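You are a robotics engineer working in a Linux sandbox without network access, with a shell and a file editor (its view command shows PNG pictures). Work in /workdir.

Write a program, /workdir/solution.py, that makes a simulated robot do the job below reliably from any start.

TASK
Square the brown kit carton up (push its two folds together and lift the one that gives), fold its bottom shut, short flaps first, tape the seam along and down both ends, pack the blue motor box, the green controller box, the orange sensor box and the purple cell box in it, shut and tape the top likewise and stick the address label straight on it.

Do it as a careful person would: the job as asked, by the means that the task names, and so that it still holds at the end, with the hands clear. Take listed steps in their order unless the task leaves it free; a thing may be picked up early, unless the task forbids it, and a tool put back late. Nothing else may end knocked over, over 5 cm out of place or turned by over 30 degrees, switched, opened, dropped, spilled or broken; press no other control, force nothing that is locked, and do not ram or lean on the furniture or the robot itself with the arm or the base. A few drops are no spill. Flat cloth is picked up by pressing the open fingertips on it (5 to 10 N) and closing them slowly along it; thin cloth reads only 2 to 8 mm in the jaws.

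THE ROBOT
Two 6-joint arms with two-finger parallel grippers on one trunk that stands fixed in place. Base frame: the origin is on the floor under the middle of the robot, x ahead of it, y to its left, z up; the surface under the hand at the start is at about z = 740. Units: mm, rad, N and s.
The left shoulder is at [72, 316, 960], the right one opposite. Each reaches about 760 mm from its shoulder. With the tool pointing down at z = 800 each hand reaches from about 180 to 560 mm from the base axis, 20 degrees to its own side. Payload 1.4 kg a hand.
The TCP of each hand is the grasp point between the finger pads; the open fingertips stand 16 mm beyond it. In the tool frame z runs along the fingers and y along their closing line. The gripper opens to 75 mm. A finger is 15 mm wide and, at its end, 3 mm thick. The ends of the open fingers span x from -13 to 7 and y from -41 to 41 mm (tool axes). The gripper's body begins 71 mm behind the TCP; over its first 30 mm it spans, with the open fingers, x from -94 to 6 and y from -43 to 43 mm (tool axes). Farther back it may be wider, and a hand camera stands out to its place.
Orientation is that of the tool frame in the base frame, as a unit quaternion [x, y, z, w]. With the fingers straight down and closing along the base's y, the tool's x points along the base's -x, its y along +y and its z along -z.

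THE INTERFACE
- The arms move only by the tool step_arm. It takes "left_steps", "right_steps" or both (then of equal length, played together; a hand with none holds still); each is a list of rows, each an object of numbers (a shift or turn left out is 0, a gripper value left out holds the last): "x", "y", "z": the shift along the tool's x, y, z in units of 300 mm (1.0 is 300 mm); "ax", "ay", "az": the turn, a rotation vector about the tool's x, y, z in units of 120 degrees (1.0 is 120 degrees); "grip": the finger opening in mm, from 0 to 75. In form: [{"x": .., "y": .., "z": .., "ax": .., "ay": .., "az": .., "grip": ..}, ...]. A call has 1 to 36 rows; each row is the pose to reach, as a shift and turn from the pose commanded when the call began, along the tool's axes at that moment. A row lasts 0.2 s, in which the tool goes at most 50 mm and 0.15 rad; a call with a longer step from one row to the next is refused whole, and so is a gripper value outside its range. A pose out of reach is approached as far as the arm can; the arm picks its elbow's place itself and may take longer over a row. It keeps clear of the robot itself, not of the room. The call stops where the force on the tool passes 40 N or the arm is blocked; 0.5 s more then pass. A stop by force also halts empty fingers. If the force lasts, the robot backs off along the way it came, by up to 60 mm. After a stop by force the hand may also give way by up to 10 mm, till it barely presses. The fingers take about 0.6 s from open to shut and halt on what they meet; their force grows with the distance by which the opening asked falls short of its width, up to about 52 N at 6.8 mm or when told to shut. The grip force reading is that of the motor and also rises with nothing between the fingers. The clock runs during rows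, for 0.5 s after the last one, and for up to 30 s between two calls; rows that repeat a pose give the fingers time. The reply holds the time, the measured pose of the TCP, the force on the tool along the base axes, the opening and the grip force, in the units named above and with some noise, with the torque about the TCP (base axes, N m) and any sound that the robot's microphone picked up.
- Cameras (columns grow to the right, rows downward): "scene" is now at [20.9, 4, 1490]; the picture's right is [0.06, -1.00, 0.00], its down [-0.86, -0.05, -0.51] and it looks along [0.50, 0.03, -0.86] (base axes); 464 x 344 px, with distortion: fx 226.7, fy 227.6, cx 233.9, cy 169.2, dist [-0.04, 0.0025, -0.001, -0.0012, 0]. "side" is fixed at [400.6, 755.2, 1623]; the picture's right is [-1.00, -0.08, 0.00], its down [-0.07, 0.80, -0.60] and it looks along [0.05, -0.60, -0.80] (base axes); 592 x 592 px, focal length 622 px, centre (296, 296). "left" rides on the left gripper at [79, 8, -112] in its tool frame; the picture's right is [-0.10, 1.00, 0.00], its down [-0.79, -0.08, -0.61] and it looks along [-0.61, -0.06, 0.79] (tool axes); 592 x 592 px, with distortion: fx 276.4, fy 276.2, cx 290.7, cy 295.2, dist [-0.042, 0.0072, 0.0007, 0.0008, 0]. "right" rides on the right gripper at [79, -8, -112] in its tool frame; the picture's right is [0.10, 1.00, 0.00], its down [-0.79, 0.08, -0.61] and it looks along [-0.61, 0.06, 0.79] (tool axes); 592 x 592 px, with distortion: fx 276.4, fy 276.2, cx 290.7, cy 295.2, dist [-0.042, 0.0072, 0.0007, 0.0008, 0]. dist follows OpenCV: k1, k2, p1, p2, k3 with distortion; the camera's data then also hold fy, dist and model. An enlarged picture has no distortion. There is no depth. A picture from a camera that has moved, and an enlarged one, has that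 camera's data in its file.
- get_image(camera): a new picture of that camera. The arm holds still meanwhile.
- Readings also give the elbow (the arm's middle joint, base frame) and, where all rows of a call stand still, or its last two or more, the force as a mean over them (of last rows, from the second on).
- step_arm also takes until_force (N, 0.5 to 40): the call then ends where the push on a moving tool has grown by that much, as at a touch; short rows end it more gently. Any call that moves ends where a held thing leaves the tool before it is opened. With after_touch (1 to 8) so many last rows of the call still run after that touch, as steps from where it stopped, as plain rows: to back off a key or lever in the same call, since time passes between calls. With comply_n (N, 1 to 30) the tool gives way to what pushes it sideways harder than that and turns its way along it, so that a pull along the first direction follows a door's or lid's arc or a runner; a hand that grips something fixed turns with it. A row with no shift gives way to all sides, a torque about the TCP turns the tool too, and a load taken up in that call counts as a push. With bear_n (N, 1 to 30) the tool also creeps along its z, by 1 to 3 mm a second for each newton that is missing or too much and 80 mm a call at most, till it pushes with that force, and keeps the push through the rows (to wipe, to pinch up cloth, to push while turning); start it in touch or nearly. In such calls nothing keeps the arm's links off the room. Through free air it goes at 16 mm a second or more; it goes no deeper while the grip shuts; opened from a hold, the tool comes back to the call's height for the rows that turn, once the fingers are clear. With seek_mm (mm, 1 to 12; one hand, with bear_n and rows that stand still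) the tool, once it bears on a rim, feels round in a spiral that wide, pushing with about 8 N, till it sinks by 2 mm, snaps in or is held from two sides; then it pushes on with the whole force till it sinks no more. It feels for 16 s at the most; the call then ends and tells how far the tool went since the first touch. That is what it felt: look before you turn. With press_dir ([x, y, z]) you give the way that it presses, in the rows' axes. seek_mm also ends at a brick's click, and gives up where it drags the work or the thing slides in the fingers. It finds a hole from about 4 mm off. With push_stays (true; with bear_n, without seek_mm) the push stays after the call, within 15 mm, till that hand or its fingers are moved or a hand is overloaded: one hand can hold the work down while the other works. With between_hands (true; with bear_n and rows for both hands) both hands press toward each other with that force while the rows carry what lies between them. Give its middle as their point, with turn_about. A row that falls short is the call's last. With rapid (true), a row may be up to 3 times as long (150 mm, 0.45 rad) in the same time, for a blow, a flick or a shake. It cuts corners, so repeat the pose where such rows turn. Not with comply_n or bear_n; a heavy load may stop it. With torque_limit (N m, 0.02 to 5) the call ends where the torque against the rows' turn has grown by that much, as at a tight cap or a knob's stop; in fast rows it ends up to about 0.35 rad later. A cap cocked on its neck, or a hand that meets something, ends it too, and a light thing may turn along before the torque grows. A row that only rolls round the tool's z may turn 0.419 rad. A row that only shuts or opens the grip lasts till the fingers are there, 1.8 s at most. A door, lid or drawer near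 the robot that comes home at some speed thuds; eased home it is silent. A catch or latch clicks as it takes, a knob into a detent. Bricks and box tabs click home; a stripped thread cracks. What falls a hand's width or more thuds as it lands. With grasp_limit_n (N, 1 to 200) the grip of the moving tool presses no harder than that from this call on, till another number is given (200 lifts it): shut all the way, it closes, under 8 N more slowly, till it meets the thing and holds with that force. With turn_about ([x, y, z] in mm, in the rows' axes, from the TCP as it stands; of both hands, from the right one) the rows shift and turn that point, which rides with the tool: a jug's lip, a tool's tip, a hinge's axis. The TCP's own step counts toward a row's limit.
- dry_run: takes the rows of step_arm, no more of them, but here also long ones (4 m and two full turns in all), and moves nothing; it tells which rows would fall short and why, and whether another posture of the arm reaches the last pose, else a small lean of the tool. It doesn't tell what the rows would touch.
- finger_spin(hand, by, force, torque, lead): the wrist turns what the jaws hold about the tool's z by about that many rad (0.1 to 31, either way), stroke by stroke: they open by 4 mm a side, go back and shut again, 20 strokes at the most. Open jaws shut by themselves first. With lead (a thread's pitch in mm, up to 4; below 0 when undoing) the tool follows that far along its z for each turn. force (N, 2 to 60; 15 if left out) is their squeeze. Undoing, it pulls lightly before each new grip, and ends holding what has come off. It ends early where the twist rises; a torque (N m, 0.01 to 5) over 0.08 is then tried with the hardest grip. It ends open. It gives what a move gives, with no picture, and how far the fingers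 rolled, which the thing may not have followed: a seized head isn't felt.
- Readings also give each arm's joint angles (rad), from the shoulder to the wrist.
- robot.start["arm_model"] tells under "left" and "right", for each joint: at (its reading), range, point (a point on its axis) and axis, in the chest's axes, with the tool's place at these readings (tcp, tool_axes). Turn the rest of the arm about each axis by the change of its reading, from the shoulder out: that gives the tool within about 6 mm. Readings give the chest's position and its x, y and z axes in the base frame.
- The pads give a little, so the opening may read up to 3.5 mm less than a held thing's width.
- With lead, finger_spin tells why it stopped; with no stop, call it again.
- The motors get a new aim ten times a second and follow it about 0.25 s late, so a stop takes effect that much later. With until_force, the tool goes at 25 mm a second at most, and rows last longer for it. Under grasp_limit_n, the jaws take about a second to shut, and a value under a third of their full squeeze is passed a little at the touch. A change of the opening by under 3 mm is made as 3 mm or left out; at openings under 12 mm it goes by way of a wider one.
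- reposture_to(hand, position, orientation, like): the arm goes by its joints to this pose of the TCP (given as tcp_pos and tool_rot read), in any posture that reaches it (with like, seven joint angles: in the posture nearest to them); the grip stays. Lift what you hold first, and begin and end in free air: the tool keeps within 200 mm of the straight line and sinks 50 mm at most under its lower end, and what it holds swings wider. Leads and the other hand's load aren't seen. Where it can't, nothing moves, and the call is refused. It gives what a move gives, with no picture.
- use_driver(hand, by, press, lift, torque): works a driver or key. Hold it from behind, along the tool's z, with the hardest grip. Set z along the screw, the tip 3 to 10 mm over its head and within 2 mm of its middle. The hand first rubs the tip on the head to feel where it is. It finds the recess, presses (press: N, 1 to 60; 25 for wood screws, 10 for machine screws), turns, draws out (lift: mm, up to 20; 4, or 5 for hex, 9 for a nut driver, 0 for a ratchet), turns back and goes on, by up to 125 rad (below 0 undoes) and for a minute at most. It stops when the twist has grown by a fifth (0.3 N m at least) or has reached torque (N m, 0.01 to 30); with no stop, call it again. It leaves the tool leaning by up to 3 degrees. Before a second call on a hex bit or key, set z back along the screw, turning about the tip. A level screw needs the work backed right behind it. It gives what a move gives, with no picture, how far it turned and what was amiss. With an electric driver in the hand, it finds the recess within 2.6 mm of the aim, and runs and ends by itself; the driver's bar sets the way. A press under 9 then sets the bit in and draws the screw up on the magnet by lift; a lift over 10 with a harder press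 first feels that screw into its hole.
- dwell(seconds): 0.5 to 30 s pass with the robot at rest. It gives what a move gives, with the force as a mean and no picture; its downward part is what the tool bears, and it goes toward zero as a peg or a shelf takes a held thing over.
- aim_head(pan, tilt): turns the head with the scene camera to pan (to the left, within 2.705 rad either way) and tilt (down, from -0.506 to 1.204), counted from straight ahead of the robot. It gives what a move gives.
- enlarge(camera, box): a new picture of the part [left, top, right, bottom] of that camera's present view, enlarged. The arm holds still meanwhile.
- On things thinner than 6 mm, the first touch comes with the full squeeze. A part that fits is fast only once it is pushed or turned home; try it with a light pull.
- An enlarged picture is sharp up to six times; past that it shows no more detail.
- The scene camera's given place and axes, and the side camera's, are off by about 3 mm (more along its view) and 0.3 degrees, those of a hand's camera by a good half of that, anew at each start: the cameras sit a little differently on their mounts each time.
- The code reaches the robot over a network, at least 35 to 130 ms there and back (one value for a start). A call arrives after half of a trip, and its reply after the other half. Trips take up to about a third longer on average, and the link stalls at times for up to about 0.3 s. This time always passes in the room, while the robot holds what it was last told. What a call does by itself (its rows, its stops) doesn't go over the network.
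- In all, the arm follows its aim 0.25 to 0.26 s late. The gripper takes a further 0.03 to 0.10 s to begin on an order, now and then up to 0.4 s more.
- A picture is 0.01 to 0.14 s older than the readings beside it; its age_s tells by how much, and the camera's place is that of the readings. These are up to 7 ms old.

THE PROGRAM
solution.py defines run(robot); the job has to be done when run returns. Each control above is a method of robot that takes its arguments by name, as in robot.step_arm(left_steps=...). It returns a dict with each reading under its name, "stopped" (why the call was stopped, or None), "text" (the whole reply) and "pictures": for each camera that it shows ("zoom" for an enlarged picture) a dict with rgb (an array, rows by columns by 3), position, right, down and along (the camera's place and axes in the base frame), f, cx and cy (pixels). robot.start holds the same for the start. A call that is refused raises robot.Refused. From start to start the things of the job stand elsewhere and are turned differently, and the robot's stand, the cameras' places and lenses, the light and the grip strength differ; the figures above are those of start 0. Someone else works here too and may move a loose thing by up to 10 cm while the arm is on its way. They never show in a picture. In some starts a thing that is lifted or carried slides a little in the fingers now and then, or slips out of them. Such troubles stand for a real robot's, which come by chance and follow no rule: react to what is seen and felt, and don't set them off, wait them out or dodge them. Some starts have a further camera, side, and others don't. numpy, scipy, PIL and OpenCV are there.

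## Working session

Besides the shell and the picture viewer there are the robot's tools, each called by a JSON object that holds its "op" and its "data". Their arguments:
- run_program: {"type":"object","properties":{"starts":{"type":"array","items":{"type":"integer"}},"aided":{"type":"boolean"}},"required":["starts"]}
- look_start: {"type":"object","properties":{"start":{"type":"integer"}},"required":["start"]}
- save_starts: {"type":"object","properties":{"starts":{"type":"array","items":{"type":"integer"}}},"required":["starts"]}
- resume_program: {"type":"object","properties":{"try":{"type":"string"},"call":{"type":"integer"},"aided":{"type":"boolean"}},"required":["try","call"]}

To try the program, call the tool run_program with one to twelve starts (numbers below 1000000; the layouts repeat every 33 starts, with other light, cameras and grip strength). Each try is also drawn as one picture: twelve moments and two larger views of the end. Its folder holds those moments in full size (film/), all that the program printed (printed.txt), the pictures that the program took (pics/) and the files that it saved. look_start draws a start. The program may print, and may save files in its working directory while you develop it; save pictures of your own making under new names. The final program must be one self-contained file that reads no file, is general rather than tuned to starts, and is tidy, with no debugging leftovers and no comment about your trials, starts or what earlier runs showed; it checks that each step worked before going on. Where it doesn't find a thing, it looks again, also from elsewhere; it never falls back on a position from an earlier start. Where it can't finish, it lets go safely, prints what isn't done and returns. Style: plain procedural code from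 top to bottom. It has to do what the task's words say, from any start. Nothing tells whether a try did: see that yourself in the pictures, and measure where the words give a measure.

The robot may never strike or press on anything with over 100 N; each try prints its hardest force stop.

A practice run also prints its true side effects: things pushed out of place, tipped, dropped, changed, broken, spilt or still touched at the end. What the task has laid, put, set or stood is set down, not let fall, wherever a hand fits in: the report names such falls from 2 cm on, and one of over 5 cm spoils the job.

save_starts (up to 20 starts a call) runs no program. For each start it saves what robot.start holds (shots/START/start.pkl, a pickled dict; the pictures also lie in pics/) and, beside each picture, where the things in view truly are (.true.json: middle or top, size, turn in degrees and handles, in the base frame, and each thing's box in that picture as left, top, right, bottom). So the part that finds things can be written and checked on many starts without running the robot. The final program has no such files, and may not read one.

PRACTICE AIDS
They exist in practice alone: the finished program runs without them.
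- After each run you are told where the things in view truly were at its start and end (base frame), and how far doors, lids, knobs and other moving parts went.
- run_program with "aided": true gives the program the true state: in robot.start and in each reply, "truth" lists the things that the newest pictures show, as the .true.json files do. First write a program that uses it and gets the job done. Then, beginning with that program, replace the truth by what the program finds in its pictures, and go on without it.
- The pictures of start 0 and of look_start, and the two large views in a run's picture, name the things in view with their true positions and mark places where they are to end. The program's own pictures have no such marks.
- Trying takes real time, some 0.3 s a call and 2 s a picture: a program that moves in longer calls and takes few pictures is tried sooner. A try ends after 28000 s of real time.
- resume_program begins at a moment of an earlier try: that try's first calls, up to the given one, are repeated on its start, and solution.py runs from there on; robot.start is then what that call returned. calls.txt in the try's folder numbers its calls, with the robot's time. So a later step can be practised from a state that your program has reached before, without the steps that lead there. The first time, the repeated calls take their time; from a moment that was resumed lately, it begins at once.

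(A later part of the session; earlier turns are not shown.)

```bash
cd /workdir; pkill -f dry_all; wc -l src/*.py; cat src/base.py
```

```text
   320 src/base.py
   126 src/cal.py
   169 src/carton.py
    96 src/clear.py
   159 src/dev.py
   128 src/flaps.py
   120 src/label.py
    51 src/main.py
   109 src/pack.py
   239 src/see.py
   193 src/square.py
   250 src/tape.py
   198 src/things.py
   176 src/turn.py
  2334 total
import itertools
import math
import numpy as np
import cv2
from scipy.spatial.transform import Rotation

HANDS = ("left", "right")
SIDE = {"left": 1.0, "right": -1.0}
TABLE = 740.0
X, Y, Z = np.eye(3)
S = {}


class Trouble(Exception):
    """A step that cannot be finished."""


# ---------------------------------------------------------------- geometry

def vec(*a):
    return np.array(a, float)


def unit(v):
    v = np.asarray(v, float)
    return v / np.linalg.norm(v)


def spin(w):
    """The rotation by a rotation vector in rad."""
    return cv2.Rodrigues(np.asarray(w, float))[0]


def rot(axis, deg):
    return spin(unit(axis) * math.radians(deg))


def rotvec(R):
    return Rotation.from_matrix(R).as_rotvec()


def pose(p, R=np.eye(3)):
    T = np.eye(4)
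    T[:3, :3] = R
    T[:3, 3] = p
    return T


def inv(T):
    return pose(-T[:3, :3].T @ T[:3, 3], T[:3, :3].T)


def at(T, p):
    return np.asarray(p, float) @ T[:3, :3].T + T[:3, 3]


def nudge(x):
    """A small change of pose from three shifts in mm and three turns in degrees."""
    return pose(x[:3], spin(np.radians(x[3:6])))


def shifted(T, d):
    return pose(T[:3, 3] + np.asarray(d, float), T[:3, :3])


def turned(T, point, axis, deg):
    R = rot(axis, deg)
    return pose(point + R @ (T[:3, 3] - point), R @ T[:3, :3])


def tool_axes(z, x):
    """Tool orientation with the fingers along z and the hand camera toward x."""
    z = unit(z)
    y = unit(np.cross(z, x))
    return np.column_stack([np.cross(y, z), y, z])


def blend(A, B, t):
    w = rotvec(A[:3, :3].T @ B[:3, :3])
    return pose(A[:3, 3] + t * (B[:3, 3] - A[:3, 3]), A[:3, :3] @ spin(w * t))


def gap(A, B):
    return np.linalg.norm(A[:3, 3] - B[:3, 3]), np.linalg.norm(rotvec(A[:3, :3].T @ B[:3, :3]))


# ---------------------------------------------------------------- kinematics

LOW = vec(-2.583, -1.536, 0.035, -1.536, 0.035, -2.059)
HIGH = vec(3.019, 2.059, 3.054, 1.536, 3.107, 2.059)
WRIST = vec(-44.0, 0.0, -166.3)
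UPPER, FORE, FORE_BEND, NECK = 264.0, math.hypot(60, 245), math.atan2(60, 245), 74.0
TIP = vec(-3.0, 0.0, 16.0)
STIFF = vec(80, 80, 80, 10, 11, 10)
FLEX = np.radians([0.06, 0.06, 0.06, 0.5, 0.5, 0.5])
WIND_UP, WIND_UP_PER_N, WIND_UP_MOST = 34.0, 5.0, 126.0
STAND = [(pose([-30, 0, 1100]), vec(32, 32, 400), 32), (pose([0, 0, 870]), vec(150, 420, 20))]


def chain(hand, q):
    """Points and axes of the six joints, and the tool pose, for joint angles q."""
    s = SIDE[hand]
    points = np.array([[60, 0, 919], [80, 0, 960], [80, 0, 1224], [20, 0, 1469], [20, 0, 1543], [20, 0, 1543.0]])
    points[:, 1] = 300 * s
    axes = np.array([-s * Z, Y, Y, Y, -s * X, Y])
    T = pose([64, 133.7 * s, 1543], np.column_stack([X, s * Z, -s * Y]))
    for i in range(5, -1, -1):
        R = spin(axes[i] * q[i])
        points[i + 1:] = (points[i + 1:] - points[i]) @ R.T + points[i]
        axes[i + 1:] = axes[i + 1:] @ R.T
        T = pose(R @ (T[:3, 3] - points[i]) + points[i], R @ T[:3, :3])
    return points, axes, T


def joints_for(hand, T):
    """Joint angles for a tool pose and their least distance from a limit in rad (below 0: out of reach)."""
    s = SIDE[hand]
    w = at(T, WRIST) - vec(60, 300 * s, 960)
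    swing = math.atan2(w[1], w[0])
    c, n = math.cos(swing), math.sin(swing)
    R = np.array([[c, n, 0], [-n, c, 0], [0, 0, 1]]) @ T[:3, :3]
    z = R[:, 2]
    q5 = math.acos(max(-1, min(1, -s * z[1])))
    pitch = math.atan2(z[0], z[2])
    if pitch < -1.0:
        pitch += 2 * math.pi
    out = math.hypot(w[0], w[1]) - 20 - NECK * math.sin(pitch)
    up = w[2] - NECK * math.cos(pitch)
    d = math.hypot(out, up)
    bend = math.acos(max(-1, min(1, (d * d - UPPER ** 2 - FORE ** 2) / (2 * UPPER * FORE))))
    q2 = math.atan2(out, up) - math.atan2(FORE * math.sin(bend), UPPER + FORE * math.cos(bend))
    q3 = bend + FORE_BEND
    ref = vec(math.cos(pitch), 0, -math.sin(pitch))
    q6 = math.atan2(-s * np.cross(ref, R[:, 0]) @ z, ref @ R[:, 0])
    q = vec(-s * swing, q2, q3, pitch - q2 - q3, q5, q6)
    margin = min((q - LOW).min(), (HIGH - q).min(), (UPPER + FORE - d) / 150)
    return q, margin


def weight_torque(hand, q):
    """What the arm's own weight does to each joint, in N m."""
    points, axes, T = chain(hand, q)
    centres = np.vstack([points[1], (points[1:4] + points[2:5]) / 2, points[4], at(T, [-27, 0, -101])])
    weights = vec(0, 13.7, 9.8, 4.4, 3.9, 7.2)
    total = np.cumsum(weights[::-1])[::-1]
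    levers = np.cumsum((centres * weights[:, None])[::-1], 0)[::-1] - total[:, None] * points
    return (axes[:, 1] * levers[:, 0] - axes[:, 0] * levers[:, 1]) / 1000


def true_pose(hand, q, error=None):
    """Where the tool truly is at motor angles q; error holds the joints' zero errors and the arm's base error."""
    error = S["error"][hand] if error is None else error
    base = pose([60, 300 * SIDE[hand], 920])
    T = chain(hand, q + np.radians(error[:6]) + FLEX * weight_torque(hand, q))[2]
    return base @ nudge(error[6:12]) @ inv(base) @ T


def motor_joints(hand, T):
    """Motor angles that put the tool truly at T, and their least distance from a limit."""
    error = S["error"][hand]
    base = pose([60, 300 * SIDE[hand], 920])
    q, margin = joints_for(hand, base @ inv(nudge(error[6:12])) @ inv(base) @ T)
    q = q - np.radians(error[:6]) - FLEX * weight_torque(hand, q)
    straight = 1 - math.cos(max(0.0, q[2] - FORE_BEND) / 2)
    return q, min(margin, (q - LOW).min(), (HIGH - q).min(), straight * 3.4)


def reach_margin(hand, poses):
    return min(motor_joints(hand, T)[1] for T in poses)


def tip_pose(point, R, tip=TIP):
    return pose(np.asarray(point, float) - R @ tip, R)


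def give(hand, q, push, point):
    """How far each joint has to be wound up for the tool to exert push (N) at one of its points."""
    points, axes, T = chain(hand, q)
    return (axes * np.cross(at(T, point) - points, np.asarray(push, float))).sum(1) / 1000 * (1 / STIFF + FLEX)


def pressing(hand, T, push, point=TIP):
    """The pose to command so that the soft arm rests at T while it exerts push (N) at a point of the tool,
    or as much of it as the arm allows without taking itself for blocked."""
    q = motor_joints(hand, T)[0]
    wound = give(hand, q, push, point)
    aim = true_pose(hand, q + wound)
    far = np.linalg.norm(aim[:3, 3] - T[:3, 3]) + 1e-6
    share = min(WIND_UP_MOST / far, WIND_UP / max(WIND_UP, far - WIND_UP_PER_N * np.linalg.norm(push)))
    return aim if share >= 1 else true_pose(hand, q + wound * share)


def command_for(hand, T):
    """The pose to send for the tool to come to T, making up for the weight of what the hand holds."""
    q, margin = motor_joints(hand, T)
    if margin < -0.08:
        raise Trouble(f"the {hand} hand can't reach {T[:3, 3].round()}")
    if margin < 0: print('beyond reach',hand,T[:3,3],np.degrees(q))
    if hand in S["load"]:
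        weight, point = S["load"][hand]
        q = q + give(hand, q, weight * Z, point)
    return chain(hand, np.clip(q, np.maximum(LOW + 0.005, (-9, -9, FORE_BEND + 0.15, -9, -9, -9)), HIGH - 0.005))[2]


# ---------------------------------------------------------------- moving

def begin(robot):
    S["robot"] = robot
    S["reply"] = robot.start
    S["error"] = {h: np.zeros(12) for h in HANDS}
    S["load"], S["held"], S["taken at"], S["places"], S["flaps"] = {}, {}, {}, {}, {}
    S["heard"], S["stopped"] = "", set()
    S["things"] = {"table": [(pose([600, 0, TABLE - 50]), vec(450, 900, 50))], "stand": STAND}
    S["sent"] = {h: read_pose(h) for h in HANDS}
    S["aim"] = {h: where(h) for h in HANDS}


def read_pose(hand):
    r = S["reply"]
    return pose(r[hand + "_tcp_pos"], Rotation.from_quat(r[hand + "_tool_rot"]).as_matrix())


def under_load(hand, q):
    """Motor angles q with the give of the links under what the hand is pressing on."""
    return q - FLEX * STIFF * (joints_for(hand, S["sent"][hand])[0] - q)


def where(hand):
    return true_pose(hand, under_load(hand, joints_for(hand, read_pose(hand))[0]))


def force(hand):
    return np.array(S["reply"][hand + "_wrist_force"], float)


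def width(hand):
    return S["reply"][hand + "_width"]


def call(name, **args):
    r = getattr(S["robot"], name)(**args)
    if "left_tcp_pos" in r:
        S["reply"] = r
    S["heard"] += "".join(line for line in r["text"].split("\n") if line.startswith("heard"))
    return r


def row_for(start, T, grip):
    D = inv(start) @ T
    row = dict(zip(("x", "y", "z"), map(float, D[:3, 3] / 300)))
    row.update(zip(("ax", "ay", "az"), map(float, rotvec(D[:3, :3]) / math.radians(120))))
    if grip is not None:
        row["grip"] = float(grip)
    return row


def move(paths, speed=200.0, turn=0.68, grips=None, hold=0, **options):
    """Takes the hands through their lists of poses together; tells why it stopped early, or None."""
    paths = {h: ([p] if isinstance(p, np.ndarray) and p.ndim == 2 else list(p)) for h, p in paths.items()}
    grips = grips or {}
    for h in grips:
        paths.setdefault(h, [S["aim"][h]])
    last = {h: S["aim"][h] for h in paths}
    aims = []
    for k in range(max(len(p) for p in paths.values())):
        goal = {h: p[min(k, len(p) - 1)] for h, p in paths.items()}
        gaps = [gap(last[h], goal[h]) for h in paths]
        n = max(1, math.ceil(max(max(d / speed, a / turn) for d, a in gaps) / 0.2 - 1e-6))
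        aims += [{h: blend(last[h], goal[h], (i + 1) / n) for h in paths} for i in range(n)]
        last = goal
    aims += [last] * hold
    rapid = speed > 225 or turn > 0.7
    if rapid:
        options["rapid"] = True
    rows, row_aims, last = [], [], S["sent"]
    for aim in aims:
        row = {h: command_for(h, T) for h, T in aim.items()}
        n = 1 + int(max(max(d / 48, a / 0.145) for d, a in (gap(last[h], row[h]) for h in row)) / (3 if rapid else 1))
        rows += [{h: blend(last[h], row[h], (i + 1) / n) for h in row} for i in range(n)]
        row_aims += [aim] * n
        last = row
    first = 0
    while first < len(rows):
        end = first + 1
        while end < min(len(rows), first + 36) and all(gap(S["sent"][h], T)[1] < 2.0 for h, T in rows[end].items()):
            end += 1
        steps = {h + "_steps": [row_for(S["sent"][h], row[h], grips.get(h)) for row in rows[first:end]] for h in paths}
        reply = call("step_arm", **steps, **options)
        if reply["stopped"] or "as far as the arm can" in reply["text"]:
            S["stopped"] = set(HANDS)
            for h in paths:
                S["sent"][h] = read_pose(h)
                S["aim"][h] = where(h)
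            return reply["stopped"] or "out of reach"
        S["sent"].update(rows[end - 1])
        S["aim"].update(row_aims[end - 1])
        first = end
    return None


def start_afresh(hand):
    """After a stop the commanded pose is known only roughly; an absolute move on the spot makes it known again."""
    r, T = S["reply"], read_pose(hand)
    try:
        call("reposture_to", hand=hand, position=r[hand + "_tcp_pos"], orientation=r[hand + "_tool_rot"], like=r[hand + "_joint angles"])
    except S["robot"].Refused:
        return
    S["sent"][hand] = T
    S["aim"][hand] = where(hand)
    S["stopped"].discard(hand)


def settle(goals, within=1.5, tries=2):
    """Makes up for the joints' friction till the fingertips are at their goals."""
    for _ in range(tries):
        off = {h: at(T, TIP) - at(where(h), TIP) for h, T in goals.items()}
        paths = {h: shifted(S["aim"][h], d * min(1.0, 8 / np.linalg.norm(d))) for h, d in off.items() if np.linalg.norm(d) > within}
        if not paths:
            return
        move(paths)
```

```bash
cd /workdir; cat src/square.py; echo ------; cat src/main.py
```

```text
# ---------------------------------------------------------------- sliding the carton with the fingertips

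EDGE = vec(6, 0, 16)
OTHER = {"left": "right", "right": "left"}


def leaning(u, inward, ahead=0.0):
    """Fingers down, leaning along u and closing along it, with the camera toward the robot."""
    return rot(u, ahead) @ tool_axes(math.tan(math.radians(inward)) * u - Z, np.cross(u, Z))


def from_side(hand, u, lean, ahead):
    """Fingers pointing down, inward from the hand's own side and a little ahead, with the camera outward."""
    inward = SIDE[hand] * u
    return rot(u, ahead) @ tool_axes(math.sin(math.radians(lean)) * inward - math.cos(math.radians(lean)) * Z, -inward)


def foot_of(x):
    """The spot under the middle of the lying carton's lowest wall, and the way along that wall."""
    u = heading(x[2])[0]
    return vec(x[0], x[1], TABLE) - SHORT / 2 * math.cos(math.radians(x[3])) * u, u


def tip_on_carton(hand, stance, x, ahead, lean, across):
    """A fingertip's pose on top of the flat carton, or else on a wall at the hand's own side, and the way that it presses."""
    o, u = foot_of(x)
    s, w = SIDE[hand], np.cross(Z, u)
    if stance == "lying" and x[3] < 45:
        return tip_pose(o + (10 + across) * w + (20 - 90 * s) * u + (10 - 2 * s) * Z, leaning(u, s * (10 + lean), ahead)), -Z
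    if stance == "lying":
        return tip_pose(o - s * (HALF[0] + 2) * u + 16 * Z, leaning(u, s * (35 + lean / 2), ahead)), s * u
    spot = vec(x[0], x[1], TABLE + (95 if stance == "bottom up" else 80)) + s * (HALF[1] + 2) * w
    return tip_pose(spot, from_side(hand, heading(0.4 * x[2] - 90 + 12 * s)[0], 48 + lean / 2, ahead)), -s * w


def slide_with_tips(goal):
    """Slides and turns the carton on the table with a fingertip of each hand on it."""
    stance, x = S["carton"]

    def on(hand, how, t, gap=0.0, up=0.0, push=0.0, pull=0.0):
        (T, into), (after, _) = (tip_on_carton(hand, stance, x + k * (goal - x), *how) for k in (t, t + 0.1))
        way = after[:3, 3] - T[:3, 3]
        return pressing(hand, shifted(T, up * Z - gap * into), push * into + pull * way / (np.linalg.norm(way) + 1))

    def ease(hand, how):
        keys = [on(hand, how, t, *off) for t in (0, 1) for off in ((15, 0), (22, 50))] + [on(hand, how, 0.5)]
        return ease_of({hand: keys}, 0, ("carton", "table"), {hand: [on(hand, how, t, 0, 0, 6, 3) for t in (0, 1)]})

    holds = [(ahead, lean, across) for lean in (0, 15, 28) for ahead in (0, 15, 30, -12) for across in (-40, 0, 32)]
    chosen = {h: easiest(holds, lambda how: ease(h, how), 8) for h in HANDS}
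    print('tips',stance,x,goal,chosen)
    if min(score for score, _ in chosen.values()) < -20:
        raise Trouble("the carton is out of the hands' reach")

    def both(*step):
        return {h: on(h, chosen[h][1], *step) for h in HANDS}

    travel(both(0, 22, 50), grips={h: 0 for h in HANDS})
    if not carton_stayed(12):
        return
    pull = 3 if x[3] < 45 else 1.5 if ("front", TOP) in S["flaps"] else 0.5
    together([both(0, 15), both(0, -2), both(0, 0, 0, 6)] + [both(t, 0, 0, 6, pull) for t in (0.05, 0.25, 0.5, 0.75, 1)], speed=100); show('slid'); film('slid')
    now = {h: where(h) for h in HANDS}
    move({h: [T, shifted(T, both(1, 15)[h][:3, 3] - both(1)[h][:3, 3])] for h, T in now.items()}, speed=120)
    back_off()
    carton_is(stance, goal)
    find_carton()


def slide_till(ease, places):
    """Slides the carton with the fingertips to the first of some places where a step is easy, if it isn't where it stands."""
    stance, x = S["carton"]
    carton_is(stance, x - vec(0, 0, 180 * round((x[2] - places[0][2]) / 180), 0))

    def easy(x):
        return min(carton_room(stance, x), ease(x))

    if easy(S["carton"][1]) > 8:
        return
    best, goal = easiest([vec(*place, x[3]) for place in places], easy, 16)
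    print('slide till',x,goal,best)
    for _ in range(4):
        if easy(S["carton"][1]) > min(5, best - 6):
            return
        slide_with_tips(vec(*goal[:3], S["carton"][1][3]))
    if easy(S["carton"][1]) < -30:
        raise Trouble("I can't slide the carton to where I can work on it")


# ---------------------------------------------------------------- squaring the carton up

def fold_poses(x, hand):
    """For the hand that swings a short wall up: the other hand's pose as a stop at the foot, its own at an angle of the wall, and the way to its side."""
    o, u = foot_of(x)
    out = -SIDE[hand] * u

    def arc(angle, hinge=o + (LONG / 2 + 2) * out + 2 * Z):
        swung = math.cos(math.radians(angle)) * out + math.sin(math.radians(angle)) * Z
        return tip_pose(hinge + SHORT * swung - min(5, angle / 2.4) * Z, leaning(u, 35 * SIDE[hand]))

    return tip_pose(o - 118 * out, leaning(u, -35 * SIDE[hand])), arc, out


def swinging(x):
    """The hand that has to swing the walls toward the square, and the angle at which its wall stands."""
    return ("left", 180 - x[3]) if x[3] > 90 else ("right", x[3] * (x[3] > 8))


def squaring_ease(x):
    hand, start = swinging(x)
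    stop, arc, out = fold_poses(x, hand)
    first = shifted(arc(start), 8 * out + 3 * Z)
    keys = {OTHER[hand]: [shifted(stop, 90 * Z), stop, shifted(stop, 120 * Z - 100 * out)], hand: [shifted(first, 60 * Z), first, arc(98), arc(140)]}
    pressed = {OTHER[hand]: [pressing(OTHER[hand], stop, 16 * out - 23 * Z)],
               hand: [pressing(hand, arc(start), -np.interp(start, (5, 25), (32, 11)) * out), pressing(hand, arc(140), -2 * out - 12 * Z)]}
    return ease_of(keys, 0, ("carton", "table"), pressed)


def swing_walls(over, height):
    """Pushes the two folds together, lifts the one that gives and takes it over past the square, so that the carton stays up.
    Tells whether the finger stayed on the fold."""
    x = S["carton"][1]
    hand, start = swinging(x)
    other = OTHER[hand]
    stop, arc, out = fold_poses(x, hand)
    first = shifted(arc(start), (14 if start else 7) * out)
    travel({other: shifted(stop, 90 * Z), hand: shifted(first, 60 * Z)}, grips={h: 0 for h in HANDS})
    if not carton_stayed(4):
        return False
    move({other: [shifted(stop, 15 * Z), shifted(stop, -5 * Z)], hand: [shifted(first, 15 * Z), pressing(hand, first, (0 if start else -5) * Z)]}, speed=90)
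    if not start:
        show('table'); first = shifted(first, (np.clip(where(hand)[2, 3] - first[2, 3], -3, 4) + height) * Z)
        move({hand: first}, speed=70)
    settle({hand: first}, 0.8)
    lag = (S["aim"][hand][:3, 3] - arc(start)[:3, 3]) * Z
    stop = tip_pose(at(where(other), TIP), stop[:3, :3])
    move({other: pressing(other, stop, -20 * Z), hand: pressing(hand, shifted(arc(start), lag - 8 * out), (-1 if start else -3) * out)}, speed=70)
    hinge = at(where(hand), TIP) - at(arc(start, 0 * Z), TIP)
    show('touch'); print('start',start,'hinge',(hinge-foot_of(x)[0])@out,hinge[2],'stop',(at(stop,TIP)-foot_of(x)[0])@out,at(stop,TIP)[2])

    def both(angle, push):
        T = arc(angle, hinge)
        return {other: pressing(other, stop, push / 2 * out - (12 + push / 3) * Z), hand: pressing(hand, T, push * unit(at(stop, TIP) - at(T, TIP)))}

    def span():
        return np.linalg.norm(at(where(hand), TIP) - at(where(other), TIP))

    flat = span()
    for steps in (((0, 30), (4.5, 32)), ((8, 28), (13, 18), (25, 11)), ((45, 7),), ((70, 6), (92, 5))):
        steps = [step for step in steps if step[0] >= start]
        if not steps:
            continue
        (angle, push), stopped = steps[-1], together([both(*step) for step in steps], speed=90)
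        show(f'arc{steps[-1:]} {span()-flat:.1f}',[hand])
        slipped = not start and push > 10 and (at(where(hand), TIP) - at(S["aim"][hand], TIP)) @ out < push
        unfolded = not start and angle == 45 and span() > flat - 12
        if unfolded and not stopped:
            together([both(*step) for step in ((25, 8), (13, 8), (0, 4))], speed=90)
        if stopped or slipped or unfolded:
            back_off()
            find_carton()
            return False
    hinge = at(where(hand), TIP) - at(arc(91, 0 * Z), TIP)
    move({other: pressing(other, stop, 3 * out - 10 * Z), hand: [pressing(hand, arc(98, hinge), -a * out - b * Z) for a, b in ((4.5, 4), (3, 14))]}, speed=70)
    stop = where(other)
    move({other: [stop, shifted(stop, 30 * Z - 20 * out), shifted(stop, 120 * Z - 100 * out)]}, speed=150)
    move({hand: [pressing(hand, arc(angle, hinge), -2 * out - 12 * Z) for angle in (110, 121, over)]}, speed=70); show('over',[hand]); film('over')
    call("dwell", seconds=6)
    move({hand: [arc(over, hinge)] + [shifted(arc(angle, hinge), 6 * Z) for angle in (120, 105, 90)]}, speed=80)
    back_off([hand])
    carton_is("lying", [*foot_of(x)[0][:2], x[2], 90])
    find_carton()
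    return True


def square_up():
    over = 133.0
    for height in (5.6, 5.6, 8, 3, 5.6, 8, 3, 10):
        x = S["carton"][1]
        middle = foot_of(x * (0, 0, 0, 1) + (0, 0, -90, 0))[0][1]
        places = [(a, b - middle, yaw) for a in (445, 425, 465, 405, 485) for b in range(-40, 121, 10) for yaw in (-90, -84, -78, -100, -70)]
        slide_till(squaring_ease, sorted(places, key=lambda p: abs(p[0] - 445) + abs(p[1] + middle - 10) + 3 * abs(p[2] + 90)))
        hand = swinging(S["carton"][1])[0]
        whole = swing_walls(over, height)
        angle = S["carton"][1][3]
        if abs(angle - 90) < 4.5:
            return
        if whole and abs(angle - 90) < 25:
            over = np.clip(over + SIDE[hand] * (angle - 90), 122, 146)
    if abs(angle - 90) > 10:
        raise Trouble("the carton doesn't stay square")
------


# ---------------------------------------------------------------- the job

def get_ready():
    survey(calibrate()); mark('surveyed')
    bring_gun(gun_rest)
    find_carton()


def put_gun_back():
    find("label", round_about(S["places"]["label"], 250))
    bring_gun(gun_home)


def let_go():
    """Sets down what a hand holds where it took it, and takes the hands out of the way."""
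    for hand in ("right", "left"):
        try:
            back_off([hand])
            if hand in S["held"]:
                T = S["taken at"][hand]
                travel({hand: shifted(T, 60 * Z)})
                move({hand: T}, speed=70)
                del S["held"][hand], S["load"][hand]
                move({}, grips={hand: 75})
                move({hand: shifted(T, 60 * Z)})
            travel({hand: PARK[hand]})
        except (Trouble, S["robot"].Refused) as trouble:
            print(f"The {hand} hand stays where it is: {trouble}.")


STEPS = (("find the things and make room", get_ready),
         ("square the carton up", square_up),
         ("stand it bottom up", lambda: tip_over("bottom up")),
         ("fold and tape its bottom", lambda: shut(BOTTOM)),
         ("stand it upright", lambda: tip_over("upright")),
         ("pack the four boxes", pack),
         ("fold and tape its top", lambda: shut(TOP)),
         ("put the tape gun back", put_gun_back),
         ("stick the label on", stick_label))


def work(first=0):
    for k, (_, step) in list(enumerate(STEPS))[first:]:
        try:
            step(); mark(f'step{k}')
        except (Trouble, S["robot"].Refused) as trouble:
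            print(f"I have to stop: {trouble}. Not done: {'; '.join(words for words, _ in STEPS[k:])}."); trace()
            return let_go()
    print("The carton is packed, taped and labelled.")
```

```bash
cd /workdir; sed -n '/^def swing_walls/,$p' src_bak2/square.py; echo -----; cat j4.py; python3 j4.py 090 | head -60; echo; python3 j4.py 091 | head -80
```

```text
def swing_walls(over, height):
    """Pushes the two folds together, lifts the one that gives and takes it over past the square, so that the carton stays up.
    Tells whether the finger stayed on the fold."""
    x = S["carton"][1]
    hand, start = swinging(x)
    other = OTHER[hand]
    stop, arc, out = fold_poses(x, hand, 2 if start else height)
    first = shifted(arc(start), (14 if start else 6) * out)
    travel({other: shifted(stop, 90 * Z), hand: shifted(first, 60 * Z)}, grips={h: 0 for h in HANDS})
    if not carton_stayed(4):
        return False
    move({other: [shifted(stop, 15 * Z), shifted(stop, -5 * Z)], hand: [shifted(first, 15 * Z), first]}, speed=90)
    settle({hand: first}, 0.8)
    lag = (S["aim"][hand][:3, 3] - first[:3, 3]) * Z
    stop = tip_pose(at(where(other), TIP), stop[:3, :3])
    move({other: pressing(other, stop, -20 * Z), hand: pressing(hand, shifted(arc(start), lag - 8 * out), (-1 if start else -3) * out)}, speed=70)
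    hinge = at(where(hand), TIP) - at(arc(start, 0 * Z), TIP)
    show('touch'); print('start',start,'hinge',(hinge-foot_of(x)[0])@out,hinge[2],'stop',(at(stop,TIP)-foot_of(x)[0])@out,at(stop,TIP)[2])

    def both(angle, push):
        T = arc(angle, hinge)
        return {other: pressing(other, stop, push / 2 * out - (12 + push / 3) * Z), hand: pressing(hand, T, push * unit(at(stop, TIP) - at(T, TIP)))}

    for steps in (((0, 30), (4.5, 32)), ((8, 28), (13, 18), (25, 11)), ((45, 7), (70, 6), (92, 5))):
        steps = [step for step in steps if step[0] >= start]
        stopped = steps and together([both(*step) for step in steps], speed=90)
        show(f'arc{steps[-1:]}',[hand])
        if stopped or (steps and not start and steps[-1][1] > 10 and (at(where(hand), TIP) - at(S["aim"][hand], TIP)) @ out < steps[-1][1]):
            back_off()
            find_carton()
            return False
    hinge = at(where(hand), TIP) - at(arc(91, 0 * Z), TIP)
    move({other: pressing(other, stop, 3 * out - 10 * Z), hand: [pressing(hand, arc(98, hinge), -a * out - b * Z) for a, b in ((4.5, 4), (3, 14))]}, speed=70)
    stop = where(other)
    move({other: [stop, shifted(stop, 30 * Z - 20 * out), shifted(stop, 120 * Z - 100 * out)]}, speed=150)
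    move({hand: [pressing(hand, arc(angle, hinge), -2 * out - 12 * Z) for angle in (110, 121, over)]}, speed=70); show('over',[hand]); film('over')
    call("dwell", seconds=6)
    move({hand: [arc(over, hinge)] + [shifted(arc(angle, hinge), 6 * Z) for angle in (120, 105, 90)]}, speed=80)
    back_off([hand])
    carton_is("lying", [*foot_of(x)[0][:2], x[2], 90])
    find_carton()
    return True


def square_up():
    over = 133.0
    for height in (8, 8, 5, 8, 11, 5, 8, 11):
        x = S["carton"][1]
        middle = foot_of(x * (0, 0, 0, 1) + (0, 0, -90, 0))[0][1]
        places = [(a, b - middle, yaw) for a in (445, 425, 465, 405, 485) for b in range(-40, 121, 10) for yaw in (-90, -80, -100, -70)]
        slide_till(squaring_ease, sorted(places, key=lambda p: abs(p[0] - 445) + abs(p[1] + middle - 10) + 3 * abs(p[2] + 90)))
        hand = swinging(S["carton"][1])[0]
        whole = swing_walls(over, height)
        angle = S["carton"][1][3]
        if abs(angle - 90) < 4.5:
            return
        if whole and abs(angle - 90) < 25:
            over = np.clip(over + SIDE[hand] * (angle - 90), 122, 146)
    if abs(angle - 90) > 10:
        raise Trouble("the carton doesn't stay square")
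-----
from lay import *
import re
for f in sorted(glob.glob(f'runs/{sys.argv[1]}_*/')):
    rows={r['n']:r for r in map(json.loads,open(f+'rec.jsonl'))}
    txt=open(f+'out.txt').read()
    tabs=[int(m.group(1)) for m in re.finditer(r'\[(\d+)\] table l',txt)]
    for m in re.finditer(r'\[(\d+)\] touch l',txt):
        n=int(m.group(1)); out=[]
        tip=lambda r,h: at(np.array(r[h]['T']),TIP)
        lean=lambda r,h: math.degrees(math.acos(-np.array(r[h]['T'])[2,2]))
        tilt=lambda r,h: math.degrees(math.asin(np.array(r[h]['T'])[2,0]))
        d0=np.linalg.norm(tip(rows[n],'left')-tip(rows[n],'right'))
        t=max([k for k in tabs if k<n] or [n])
        for k in range(n+1,n+4):
            if k in rows: r=rows[k]; out.append(f"d {np.linalg.norm(tip(r,'left')-tip(r,'right'))-d0:6.1f} z {tip(r,'right')[2]:.0f} F {np.linalg.norm(r['right']['F']):2.0f}")
        r=rows[n+1]
        print(f[14:17],f"{n:3d} x {tip(rows[n],'right')[0]:.0f} d0 {d0:.1f} tab {tip(rows[t],'right')[2]:.1f} z0 {tip(rows[n],'right')[2]:.1f} Lz {tip(rows[n],'left')[2]:.1f} lean L {lean(r,'left'):.0f}/{tilt(r,'left'):.0f} R {lean(r,'right'):.0f}/{tilt(r,'right'):.0f} |",' | '.join(out))
198  70 x 451 d0 371.8 tab 748.1 z0 748.1 Lz 744.0 lean L 33/-0 R 36/-1 | d   -0.1 z 759 F 28 | d   -3.5 z 802 F 10 | d -103.2 z 896 F  3
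199  71 x 408 d0 370.1 tab 749.5 z0 749.5 Lz 744.3 lean L 32/-1 R 39/1 | d   -3.3 z 768 F 27 | d   -3.8 z 808 F  8 | d  -98.6 z 897 F  4
204  72 x 394 d0 367.8 tab 749.8 z0 749.8 Lz 741.5 lean L 32/1 R 39/1 | d   -2.7 z 767 F 27 | d   -5.1 z 808 F  8 | d  -96.7 z 897 F  7
207  78 x 485 d0 369.8 tab 745.5 z0 745.5 Lz 747.2 lean L 35/-12 R 38/-10 | d   -1.6 z 752 F 31 | d   -2.5 z 798 F  9 | d    0.1 z 904 F 22
207 106 x 516 d0 368.7 tab 745.7 z0 745.7 Lz 746.9 lean L 37/-17 R 39/-15 | d    0.6 z 750 F 31 | d   -1.2 z 797 F 10 | d    0.3 z 912 F 22
207 134 x 517 d0 369.1 tab 745.5 z0 745.5 Lz 746.8 lean L 37/-16 R 36/-15 | d   -1.6 z 746 F  5 | d   -0.8 z 748 F  2 | d   27.7 z 819 F  7
207 183 x 512 d0 369.5 tab 745.3 z0 745.3 Lz 747.3 lean L 35/-12 R 39/-12 | d   -0.4 z 753 F 26 | d   -2.1 z 799 F  9 | d    0.8 z 905 F 21
207 211 x 516 d0 368.9 tab 746.7 z0 746.7 Lz 746.9 lean L 38/-17 R 38/-15 | d    0.9 z 751 F 31 | d   94.8 z 803 F  1 | d  -14.7 z 816 F  2
215  71 x 456 d0 365.6 tab 748.8 z0 748.8 Lz 745.4 lean L 33/-8 R 37/-7 | d    1.2 z 757 F 28 | d   -2.5 z 804 F  9 | d -102.8 z 896 F  7
216  70 x 516 d0 369.5 tab 745.4 z0 745.4 Lz 747.7 lean L 36/-16 R 39/-12 | d   -3.0 z 754 F 30 | d   -5.0 z 797 F  9 | d -103.7 z 898 F  4
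218  71 x 437 d0 370.5 tab 747.6 z0 747.6 Lz 743.3 lean L 32/0 R 36/2 | d    0.9 z 755 F 26 | d   -2.3 z 802 F 10 | d  -99.0 z 897 F  3
220  60 x 505 d0 366.8 tab 749.5 z0 749.5 Lz 748.6 lean L 38/-21 R 42/-20 | d   -1.4 z 759 F 28 | d   -1.4 z 802 F  8 | d  -99.7 z 901 F  5
225  73 x 436 d0 373.3 tab 748.2 z0 748.2 Lz 743.4 lean L 32/-1 R 39/-1 | d   -1.2 z 767 F 28 | d   -5.4 z 807 F  8 | d -100.0 z 894 F  7
226  70 x 427 d0 370.3 tab 747.7 z0 747.7 Lz 744.5 lean L 31/-1 R 39/1 | d   -0.7 z 767 F 26 | d   -2.2 z 805 F  8 | d  -96.1 z 895 F  7
230  63 x 351 d0 372.1 tab 748.8 z0 748.8 Lz 742.4 lean L 32/-0 R 39/-1 | d   -1.7 z 764 F 26 | d   -3.1 z 808 F  7 | d  -97.8 z 897 F  6

198  62 x 479 d0 357.8 tab 743.5 z0 755.3 Lz 744.6 lean L 36/-0 R 57/6 | d -111.2 z 805 F  3 | d -110.5 z 805 F  3 | d  -67.4 z 866 F  2
198  83 x 452 d0 372.2 tab 743.8 z0 752.3 Lz 744.1 lean L 34/-0 R 36/1 | d   -0.4 z 758 F 26 | d   -2.8 z 806 F 12 | d   -3.2 z 841 F 11
198  97 x 452 d0 359.7 tab 744.0 z0 759.4 Lz 744.1 lean L 35/-0 R 59/4 | d -104.2 z 820 F  5 | d -102.5 z 820 F  1 | d  -62.2 z 880 F  4
198 109 x 453 d0 373.0 tab 744.0 z0 749.4 Lz 743.7 lean L 34/-0 R 36/0 | d   -0.8 z 754 F 26 | d   -4.5 z 802 F 10 | d  -26.0 z 846 F  7
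199  72 x 408 d0 369.3 tab 744.2 z0 753.9 Lz 743.7 lean L 35/0 R 60/5 | d  -87.3 z 822 F  3 | d  -86.0 z 822 F  1 | d  -42.7 z 883 F  3
199  84 x 407 d0 371.3 tab 744.5 z0 753.2 Lz 743.8 lean L 35/-0 R 60/4 | d  -88.6 z 822 F  1 | d  -87.7 z 822 F  1 | d  -44.8 z 882 F  2
199  96 x 407 d0 368.9 tab 744.5 z0 756.2 Lz 743.9 lean L 35/-0 R 60/3 | d  -86.5 z 824 F  3 | d  -84.9 z 824 F  1 | d  -42.7 z 883 F  2
199 108 x 407 d0 370.3 tab 744.2 z0 748.6 Lz 744.1 lean L 33/-0 R 39/1 | d   -4.1 z 768 F 26 | d   -4.4 z 807 F  9 | d   -6.0 z 840 F  9
199 132 x 384 d0 370.3 tab 744.0 z0 755.1 Lz 744.0 lean L 32/-0 R 40/1 | d   -4.4 z 775 F 26 | d   -6.6 z 816 F  6 | d  -11.3 z 850 F  8
199 156 x 383 d0 371.0 tab 744.3 z0 756.4 Lz 743.9 lean L 32/-0 R 42/1 | d   -7.0 z 783 F 27 | d   -9.2 z 818 F  3 | d  -11.1 z 853 F  5
199 179 x 385 d0 369.6 tab 744.0 z0 750.6 Lz 743.7 lean L 32/-0 R 40/1 | d   -4.1 z 774 F 27 | d   -9.0 z 813 F  5 | d  -13.9 z 846 F  4
204  74 x 400 d0 363.8 tab 743.8 z0 757.9 Lz 741.8 lean L 35/-1 R 60/3 | d  -90.5 z 826 F  2 | d  -87.2 z 826 F  1 | d  -45.5 z 886 F  3
204  86 x 399 d0 367.0 tab 744.0 z0 754.9 Lz 741.7 lean L 35/-1 R 60/4 | d  -92.3 z 823 F  5 | d  -90.2 z 823 F  4 | d  -50.2 z 882 F  2
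204  98 x 399 d0 363.1 tab 744.1 z0 759.5 Lz 741.6 lean L 35/-1 R 60/2 | d  -89.1 z 830 F  3 | d  -86.6 z 830 F  1 | d  -47.5 z 888 F  0
204 110 x 399 d0 366.7 tab 744.2 z0 751.6 Lz 741.8 lean L 32/2 R 39/0 | d   -1.0 z 771 F 28 | d   -3.3 z 810 F  7 | d   -5.8 z 844 F  7
204 133 x 387 d0 366.8 tab 744.1 z0 757.7 Lz 741.9 lean L 35/-1 R 60/2 | d  -86.8 z 827 F  2 | d  -82.5 z 828 F  1 | d  -43.4 z 887 F  2
204 144 x 386 d0 364.6 tab 744.1 z0 759.2 Lz 741.7 lean L 35/-0 R 60/1 | d  -84.4 z 829 F  1 | d  -82.2 z 829 F  1 | d  -42.6 z 887 F  2
204 156 x 386 d0 367.0 tab 744.0 z0 750.2 Lz 741.7 lean L 32/1 R 40/0 | d   -2.8 z 773 F 27 | d   -7.3 z 811 F  6 | d  -13.7 z 845 F  5
207  97 x 472 d0 369.1 tab 743.6 z0 751.3 Lz 745.9 lean L 34/-0 R 36/1 | d   -1.6 z 757 F 26 | d   -3.4 z 804 F  8 | d   -4.4 z 843 F  9
207 148 x 478 d0 368.0 tab 744.1 z0 752.8 Lz 746.0 lean L 35/-0 R 58/10 | d -111.4 z 806 F  4 | d -108.1 z 806 F  4 | d  -67.5 z 865 F  2
207 196 x 480 d0 361.1 tab 743.5 z0 756.1 Lz 746.0 lean L 35/-0 R 58/9 | d -111.4 z 808 F  2 | d -109.4 z 808 F  4 | d  -64.7 z 868 F  5
207 244 x 483 d0 369.7 tab 743.4 z0 749.6 Lz 746.1 lean L 34/-0 R 36/1 | d   -2.1 z 757 F 24 | d   -4.5 z 799 F 11 | d   -4.8 z 839 F 10
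207 295 x 479 d0 359.6 tab 743.3 z0 757.6 Lz 746.2 lean L 35/-0 R 58/9 | d -112.1 z 809 F  3 | d -109.4 z 809 F  1 | d  -65.9 z 870 F  4
207 343 x 477 d0 358.2 tab 743.4 z0 756.4 Lz 746.3 lean L 35/-0 R 58/8 | d -111.0 z 810 F  1 | d -108.6 z 809 F  3 | d  -66.3 z 868 F  4
207 391 x 479 d0 367.6 tab 743.5 z0 744.2 Lz 746.2 lean L 33/-0 R 36/2 | d    0.1 z 751 F 23 | d   -0.3 z 795 F 10 | d   -1.0 z 836 F 11
207 415 x 481 d0 361.3 tab 743.3 z0 759.6 Lz 746.2 lean L 35/-0 R 58/9 | d -111.7 z 810 F  3 | d -110.6 z 809 F  1 | d  -66.5 z 870 F  2
209  73 x 431 d0 367.0 tab 743.6 z0 755.9 Lz 743.7 lean L 35/-0 R 60/3 | d  -97.2 z 823 F  2 | d  -96.5 z 823 F  1 | d  -55.4 z 880 F  2
209  85 x 430 d0 362.7 tab 743.6 z0 757.3 Lz 743.8 lean L 35/-0 R 59/2 | d  -95.6 z 824 F  3 | d  -94.9 z 823 F  1 | d  -54.0 z 881 F  2
209  97 x 431 d0 363.5 tab 743.7 z0 758.2 Lz 744.3 lean L 35/-0 R 59/2 | d  -94.6 z 824 F  4 | d  -93.9 z 825 F  1 | d  -53.7 z 882 F  1
209 108 x 430 d0 369.0 tab 743.6 z0 748.0 Lz 744.0 lean L 32/-1 R 37/0 | d   -1.0 z 758 F 27 | d   -3.2 z 803 F  9 | d  -20.1 z 839 F  4
212  74 x 468 d0 368.5 tab 743.6 z0 751.2 Lz 743.1 lean L 34/0 R 35/1 | d    0.6 z 757 F 24 | d   -6.0 z 803 F 11 | d  -23.8 z 848 F  6
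215  71 x 462 d0 361.3 tab 743.3 z0 756.2 Lz 744.1 lean L 35/-0 R 59/4 | d -105.5 z 818 F  3 | d -103.6 z 817 F  2 | d  -65.4 z 877 F  4
215  83 x 462 d0 364.9 tab 743.6 z0 753.9 Lz 743.9 lean L 35/-1 R 59/4 | d -105.8 z 815 F  4 | d -104.8 z 815 F  1 | d  -63.8 z 874 F  4
215  95 x 462 d0 361.6 tab 743.5 z0 758.4 Lz 744.0 lean L 35/-0 R 58/3 | d -103.0 z 821 F  3 | d -102.9 z 821 F  2 | d  -61.6 z 880 F  2
215 107 x 461 d0 365.9 tab 743.5 z0 749.1 Lz 744.2 lean L 32/-0 R 36/0 | d    1.4 z 757 F 25 | d   -2.3 z 802 F  9 | d  -21.4 z 841 F  4
216  80 x 501 d0 366.3 tab 742.3 z0 748.5 Lz 746.1 lean L 34/-0 R 36/2 | d   -0.1 z 756 F 25 | d   -2.7 z 800 F 12 | d  -21.7 z 840 F  6
220  70 x 456 d0 368.0 tab 742.2 z0 752.1 Lz 744.3 lean L 35/-0 R 59/6 | d -105.3 z 814 F  2 | d -103.2 z 814 F  0 | d  -63.4 z 874 F  1
220  82 x 457 d0 367.9 tab 742.0 z0 750.8 Lz 744.5 lean L 35/-0 R 59/5 | d -104.5 z 813 F  3 | d -103.2 z 813 F  6 | d  -61.7 z 873 F  1
220  94 x 454 d0 363.7 tab 742.1 z0 757.6 Lz 744.2 lean L 35/-0 R 59/5 | d -102.7 z 818 F  5 | d -100.1 z 818 F  0 | d  -60.1 z 878 F  4
220 106 x 455 d0 368.1 tab 742.1 z0 746.6 Lz 744.3 lean L 33/-1 R 36/1 | d   -3.3 z 759 F 26 | d   -5.2 z 801 F 10 | d  -24.0 z 841 F  7
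225  75 x 438 d0 374.4 tab 741.8 z0 751.1 Lz 743.7 lean L 35/-0 R 60/3 | d -101.4 z 819 F  1 | d  -99.1 z 819 F  3 | d  -61.0 z 877 F  1
225  87 x 438 d0 372.4 tab 742.0 z0 753.3 Lz 743.6 lean L 35/-0 R 60/2 | d -102.0 z 821 F  2 | d -100.5 z 821 F  1 | d  -59.2 z 878 F  1
225  99 x 438 d0 361.4 tab 741.8 z0 757.0 Lz 743.4 lean L 35/-0 R 60/1 | d  -98.8 z 829 F  3 | d  -97.2 z 828 F  1 | d  -55.5 z 888 F  3
225 111 x 438 d0 373.5 tab 742.2 z0 745.5 Lz 743.4 lean L 33/-1 R 38/-0 | d   -0.5 z 763 F 27 | d   -3.9 z 803 F  9 | d   -8.4 z 837 F  8
225 126 x 438 d0 374.0 tab 741.7 z0 752.1 Lz 743.3 lean L 32/-1 R 42/-1 | d   -4.4 z 783 F 29 | d  -10.5 z 813 F  5 | d  -16.3 z 850 F  8
226  71 x 430 d0 372.0 tab 743.6 z0 752.5 Lz 744.8 lean L 35/-0 R 61/9 | d -101.2 z 819 F  1 | d  -99.1 z 819 F  4 | d  -55.8 z 878 F  3
226  83 x 426 d0 371.0 tab 743.7 z0 753.2 Lz 744.9 lean L 35/-0 R 61/7 | d  -97.6 z 820 F  3 | d  -96.3 z 820 F  1 | d  -54.4 z 879 F  2
226  95 x 426 d0 358.6 tab 743.4 z0 758.9 Lz 745.0 lean L 35/-0 R 61/6 | d  -93.6 z 824 F  6 | d  -92.2 z 824 F  1 | d  -51.0 z 884 F  2
226 107 x 428 d0 371.2 tab 743.3 z0 749.8 Lz 744.8 lean L 32/-0 R 38/1 | d   -2.8 z 765 F 26 | d   -4.3 z 806 F  9 | d   -6.0 z 842 F  9
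226 121 x 427 d0 370.2 tab 743.1 z0 751.9 Lz 744.6 lean L 32/-0 R 40/0 | d   -2.7 z 775 F 26 | d   -6.0 z 809 F  9 | d  -15.4 z 846 F  5
230  73 x 352 d0 369.3 tab 745.3 z0 756.9 Lz 742.7 lean L 35/-0 R 59/-2 | d  -76.0 z 831 F  1 | d  -75.3 z 831 F  1 | d  -29.5 z 889 F  2
230  85 x 351 d0 372.6 tab 745.3 z0 755.2 Lz 742.4 lean L 35/-0 R 59/-2 | d  -77.9 z 830 F  3 | d  -76.3 z 830 F  3 | d  -34.2 z 889 F  3
230  97 x 351 d0 366.4 tab 745.5 z0 760.2 Lz 742.7 lean L 35/-0 R 59/-3 | d  -74.9 z 834 F  2 | d  -73.8 z 835 F  1 | d  -33.1 z 892 F  2
230 109 x 350 d0 373.0 tab 745.4 z0 751.5 Lz 742.6 lean L 32/-0 R 40/-1 | d   -2.8 z 772 F 25 | d   -3.9 z 813 F  7 | d   -4.7 z 844 F  9
230 134 x 397 d0 372.5 tab 745.6 z0 754.4 Lz 743.0 lean L 33/-0 R 38/2 | d   -2.4 z 768 F 28 | d   -5.3 z 812 F  9 | d  -10.8 z 849 F  6
230 149 x 396 d0 371.3 tab 745.4 z0 758.6 Lz 742.8 lean L 33/-1 R 40/1 | d   -3.8 z 781 F 27 | d  -11.1 z 818 F  5 | d  -17.6 z 856 F  6
```

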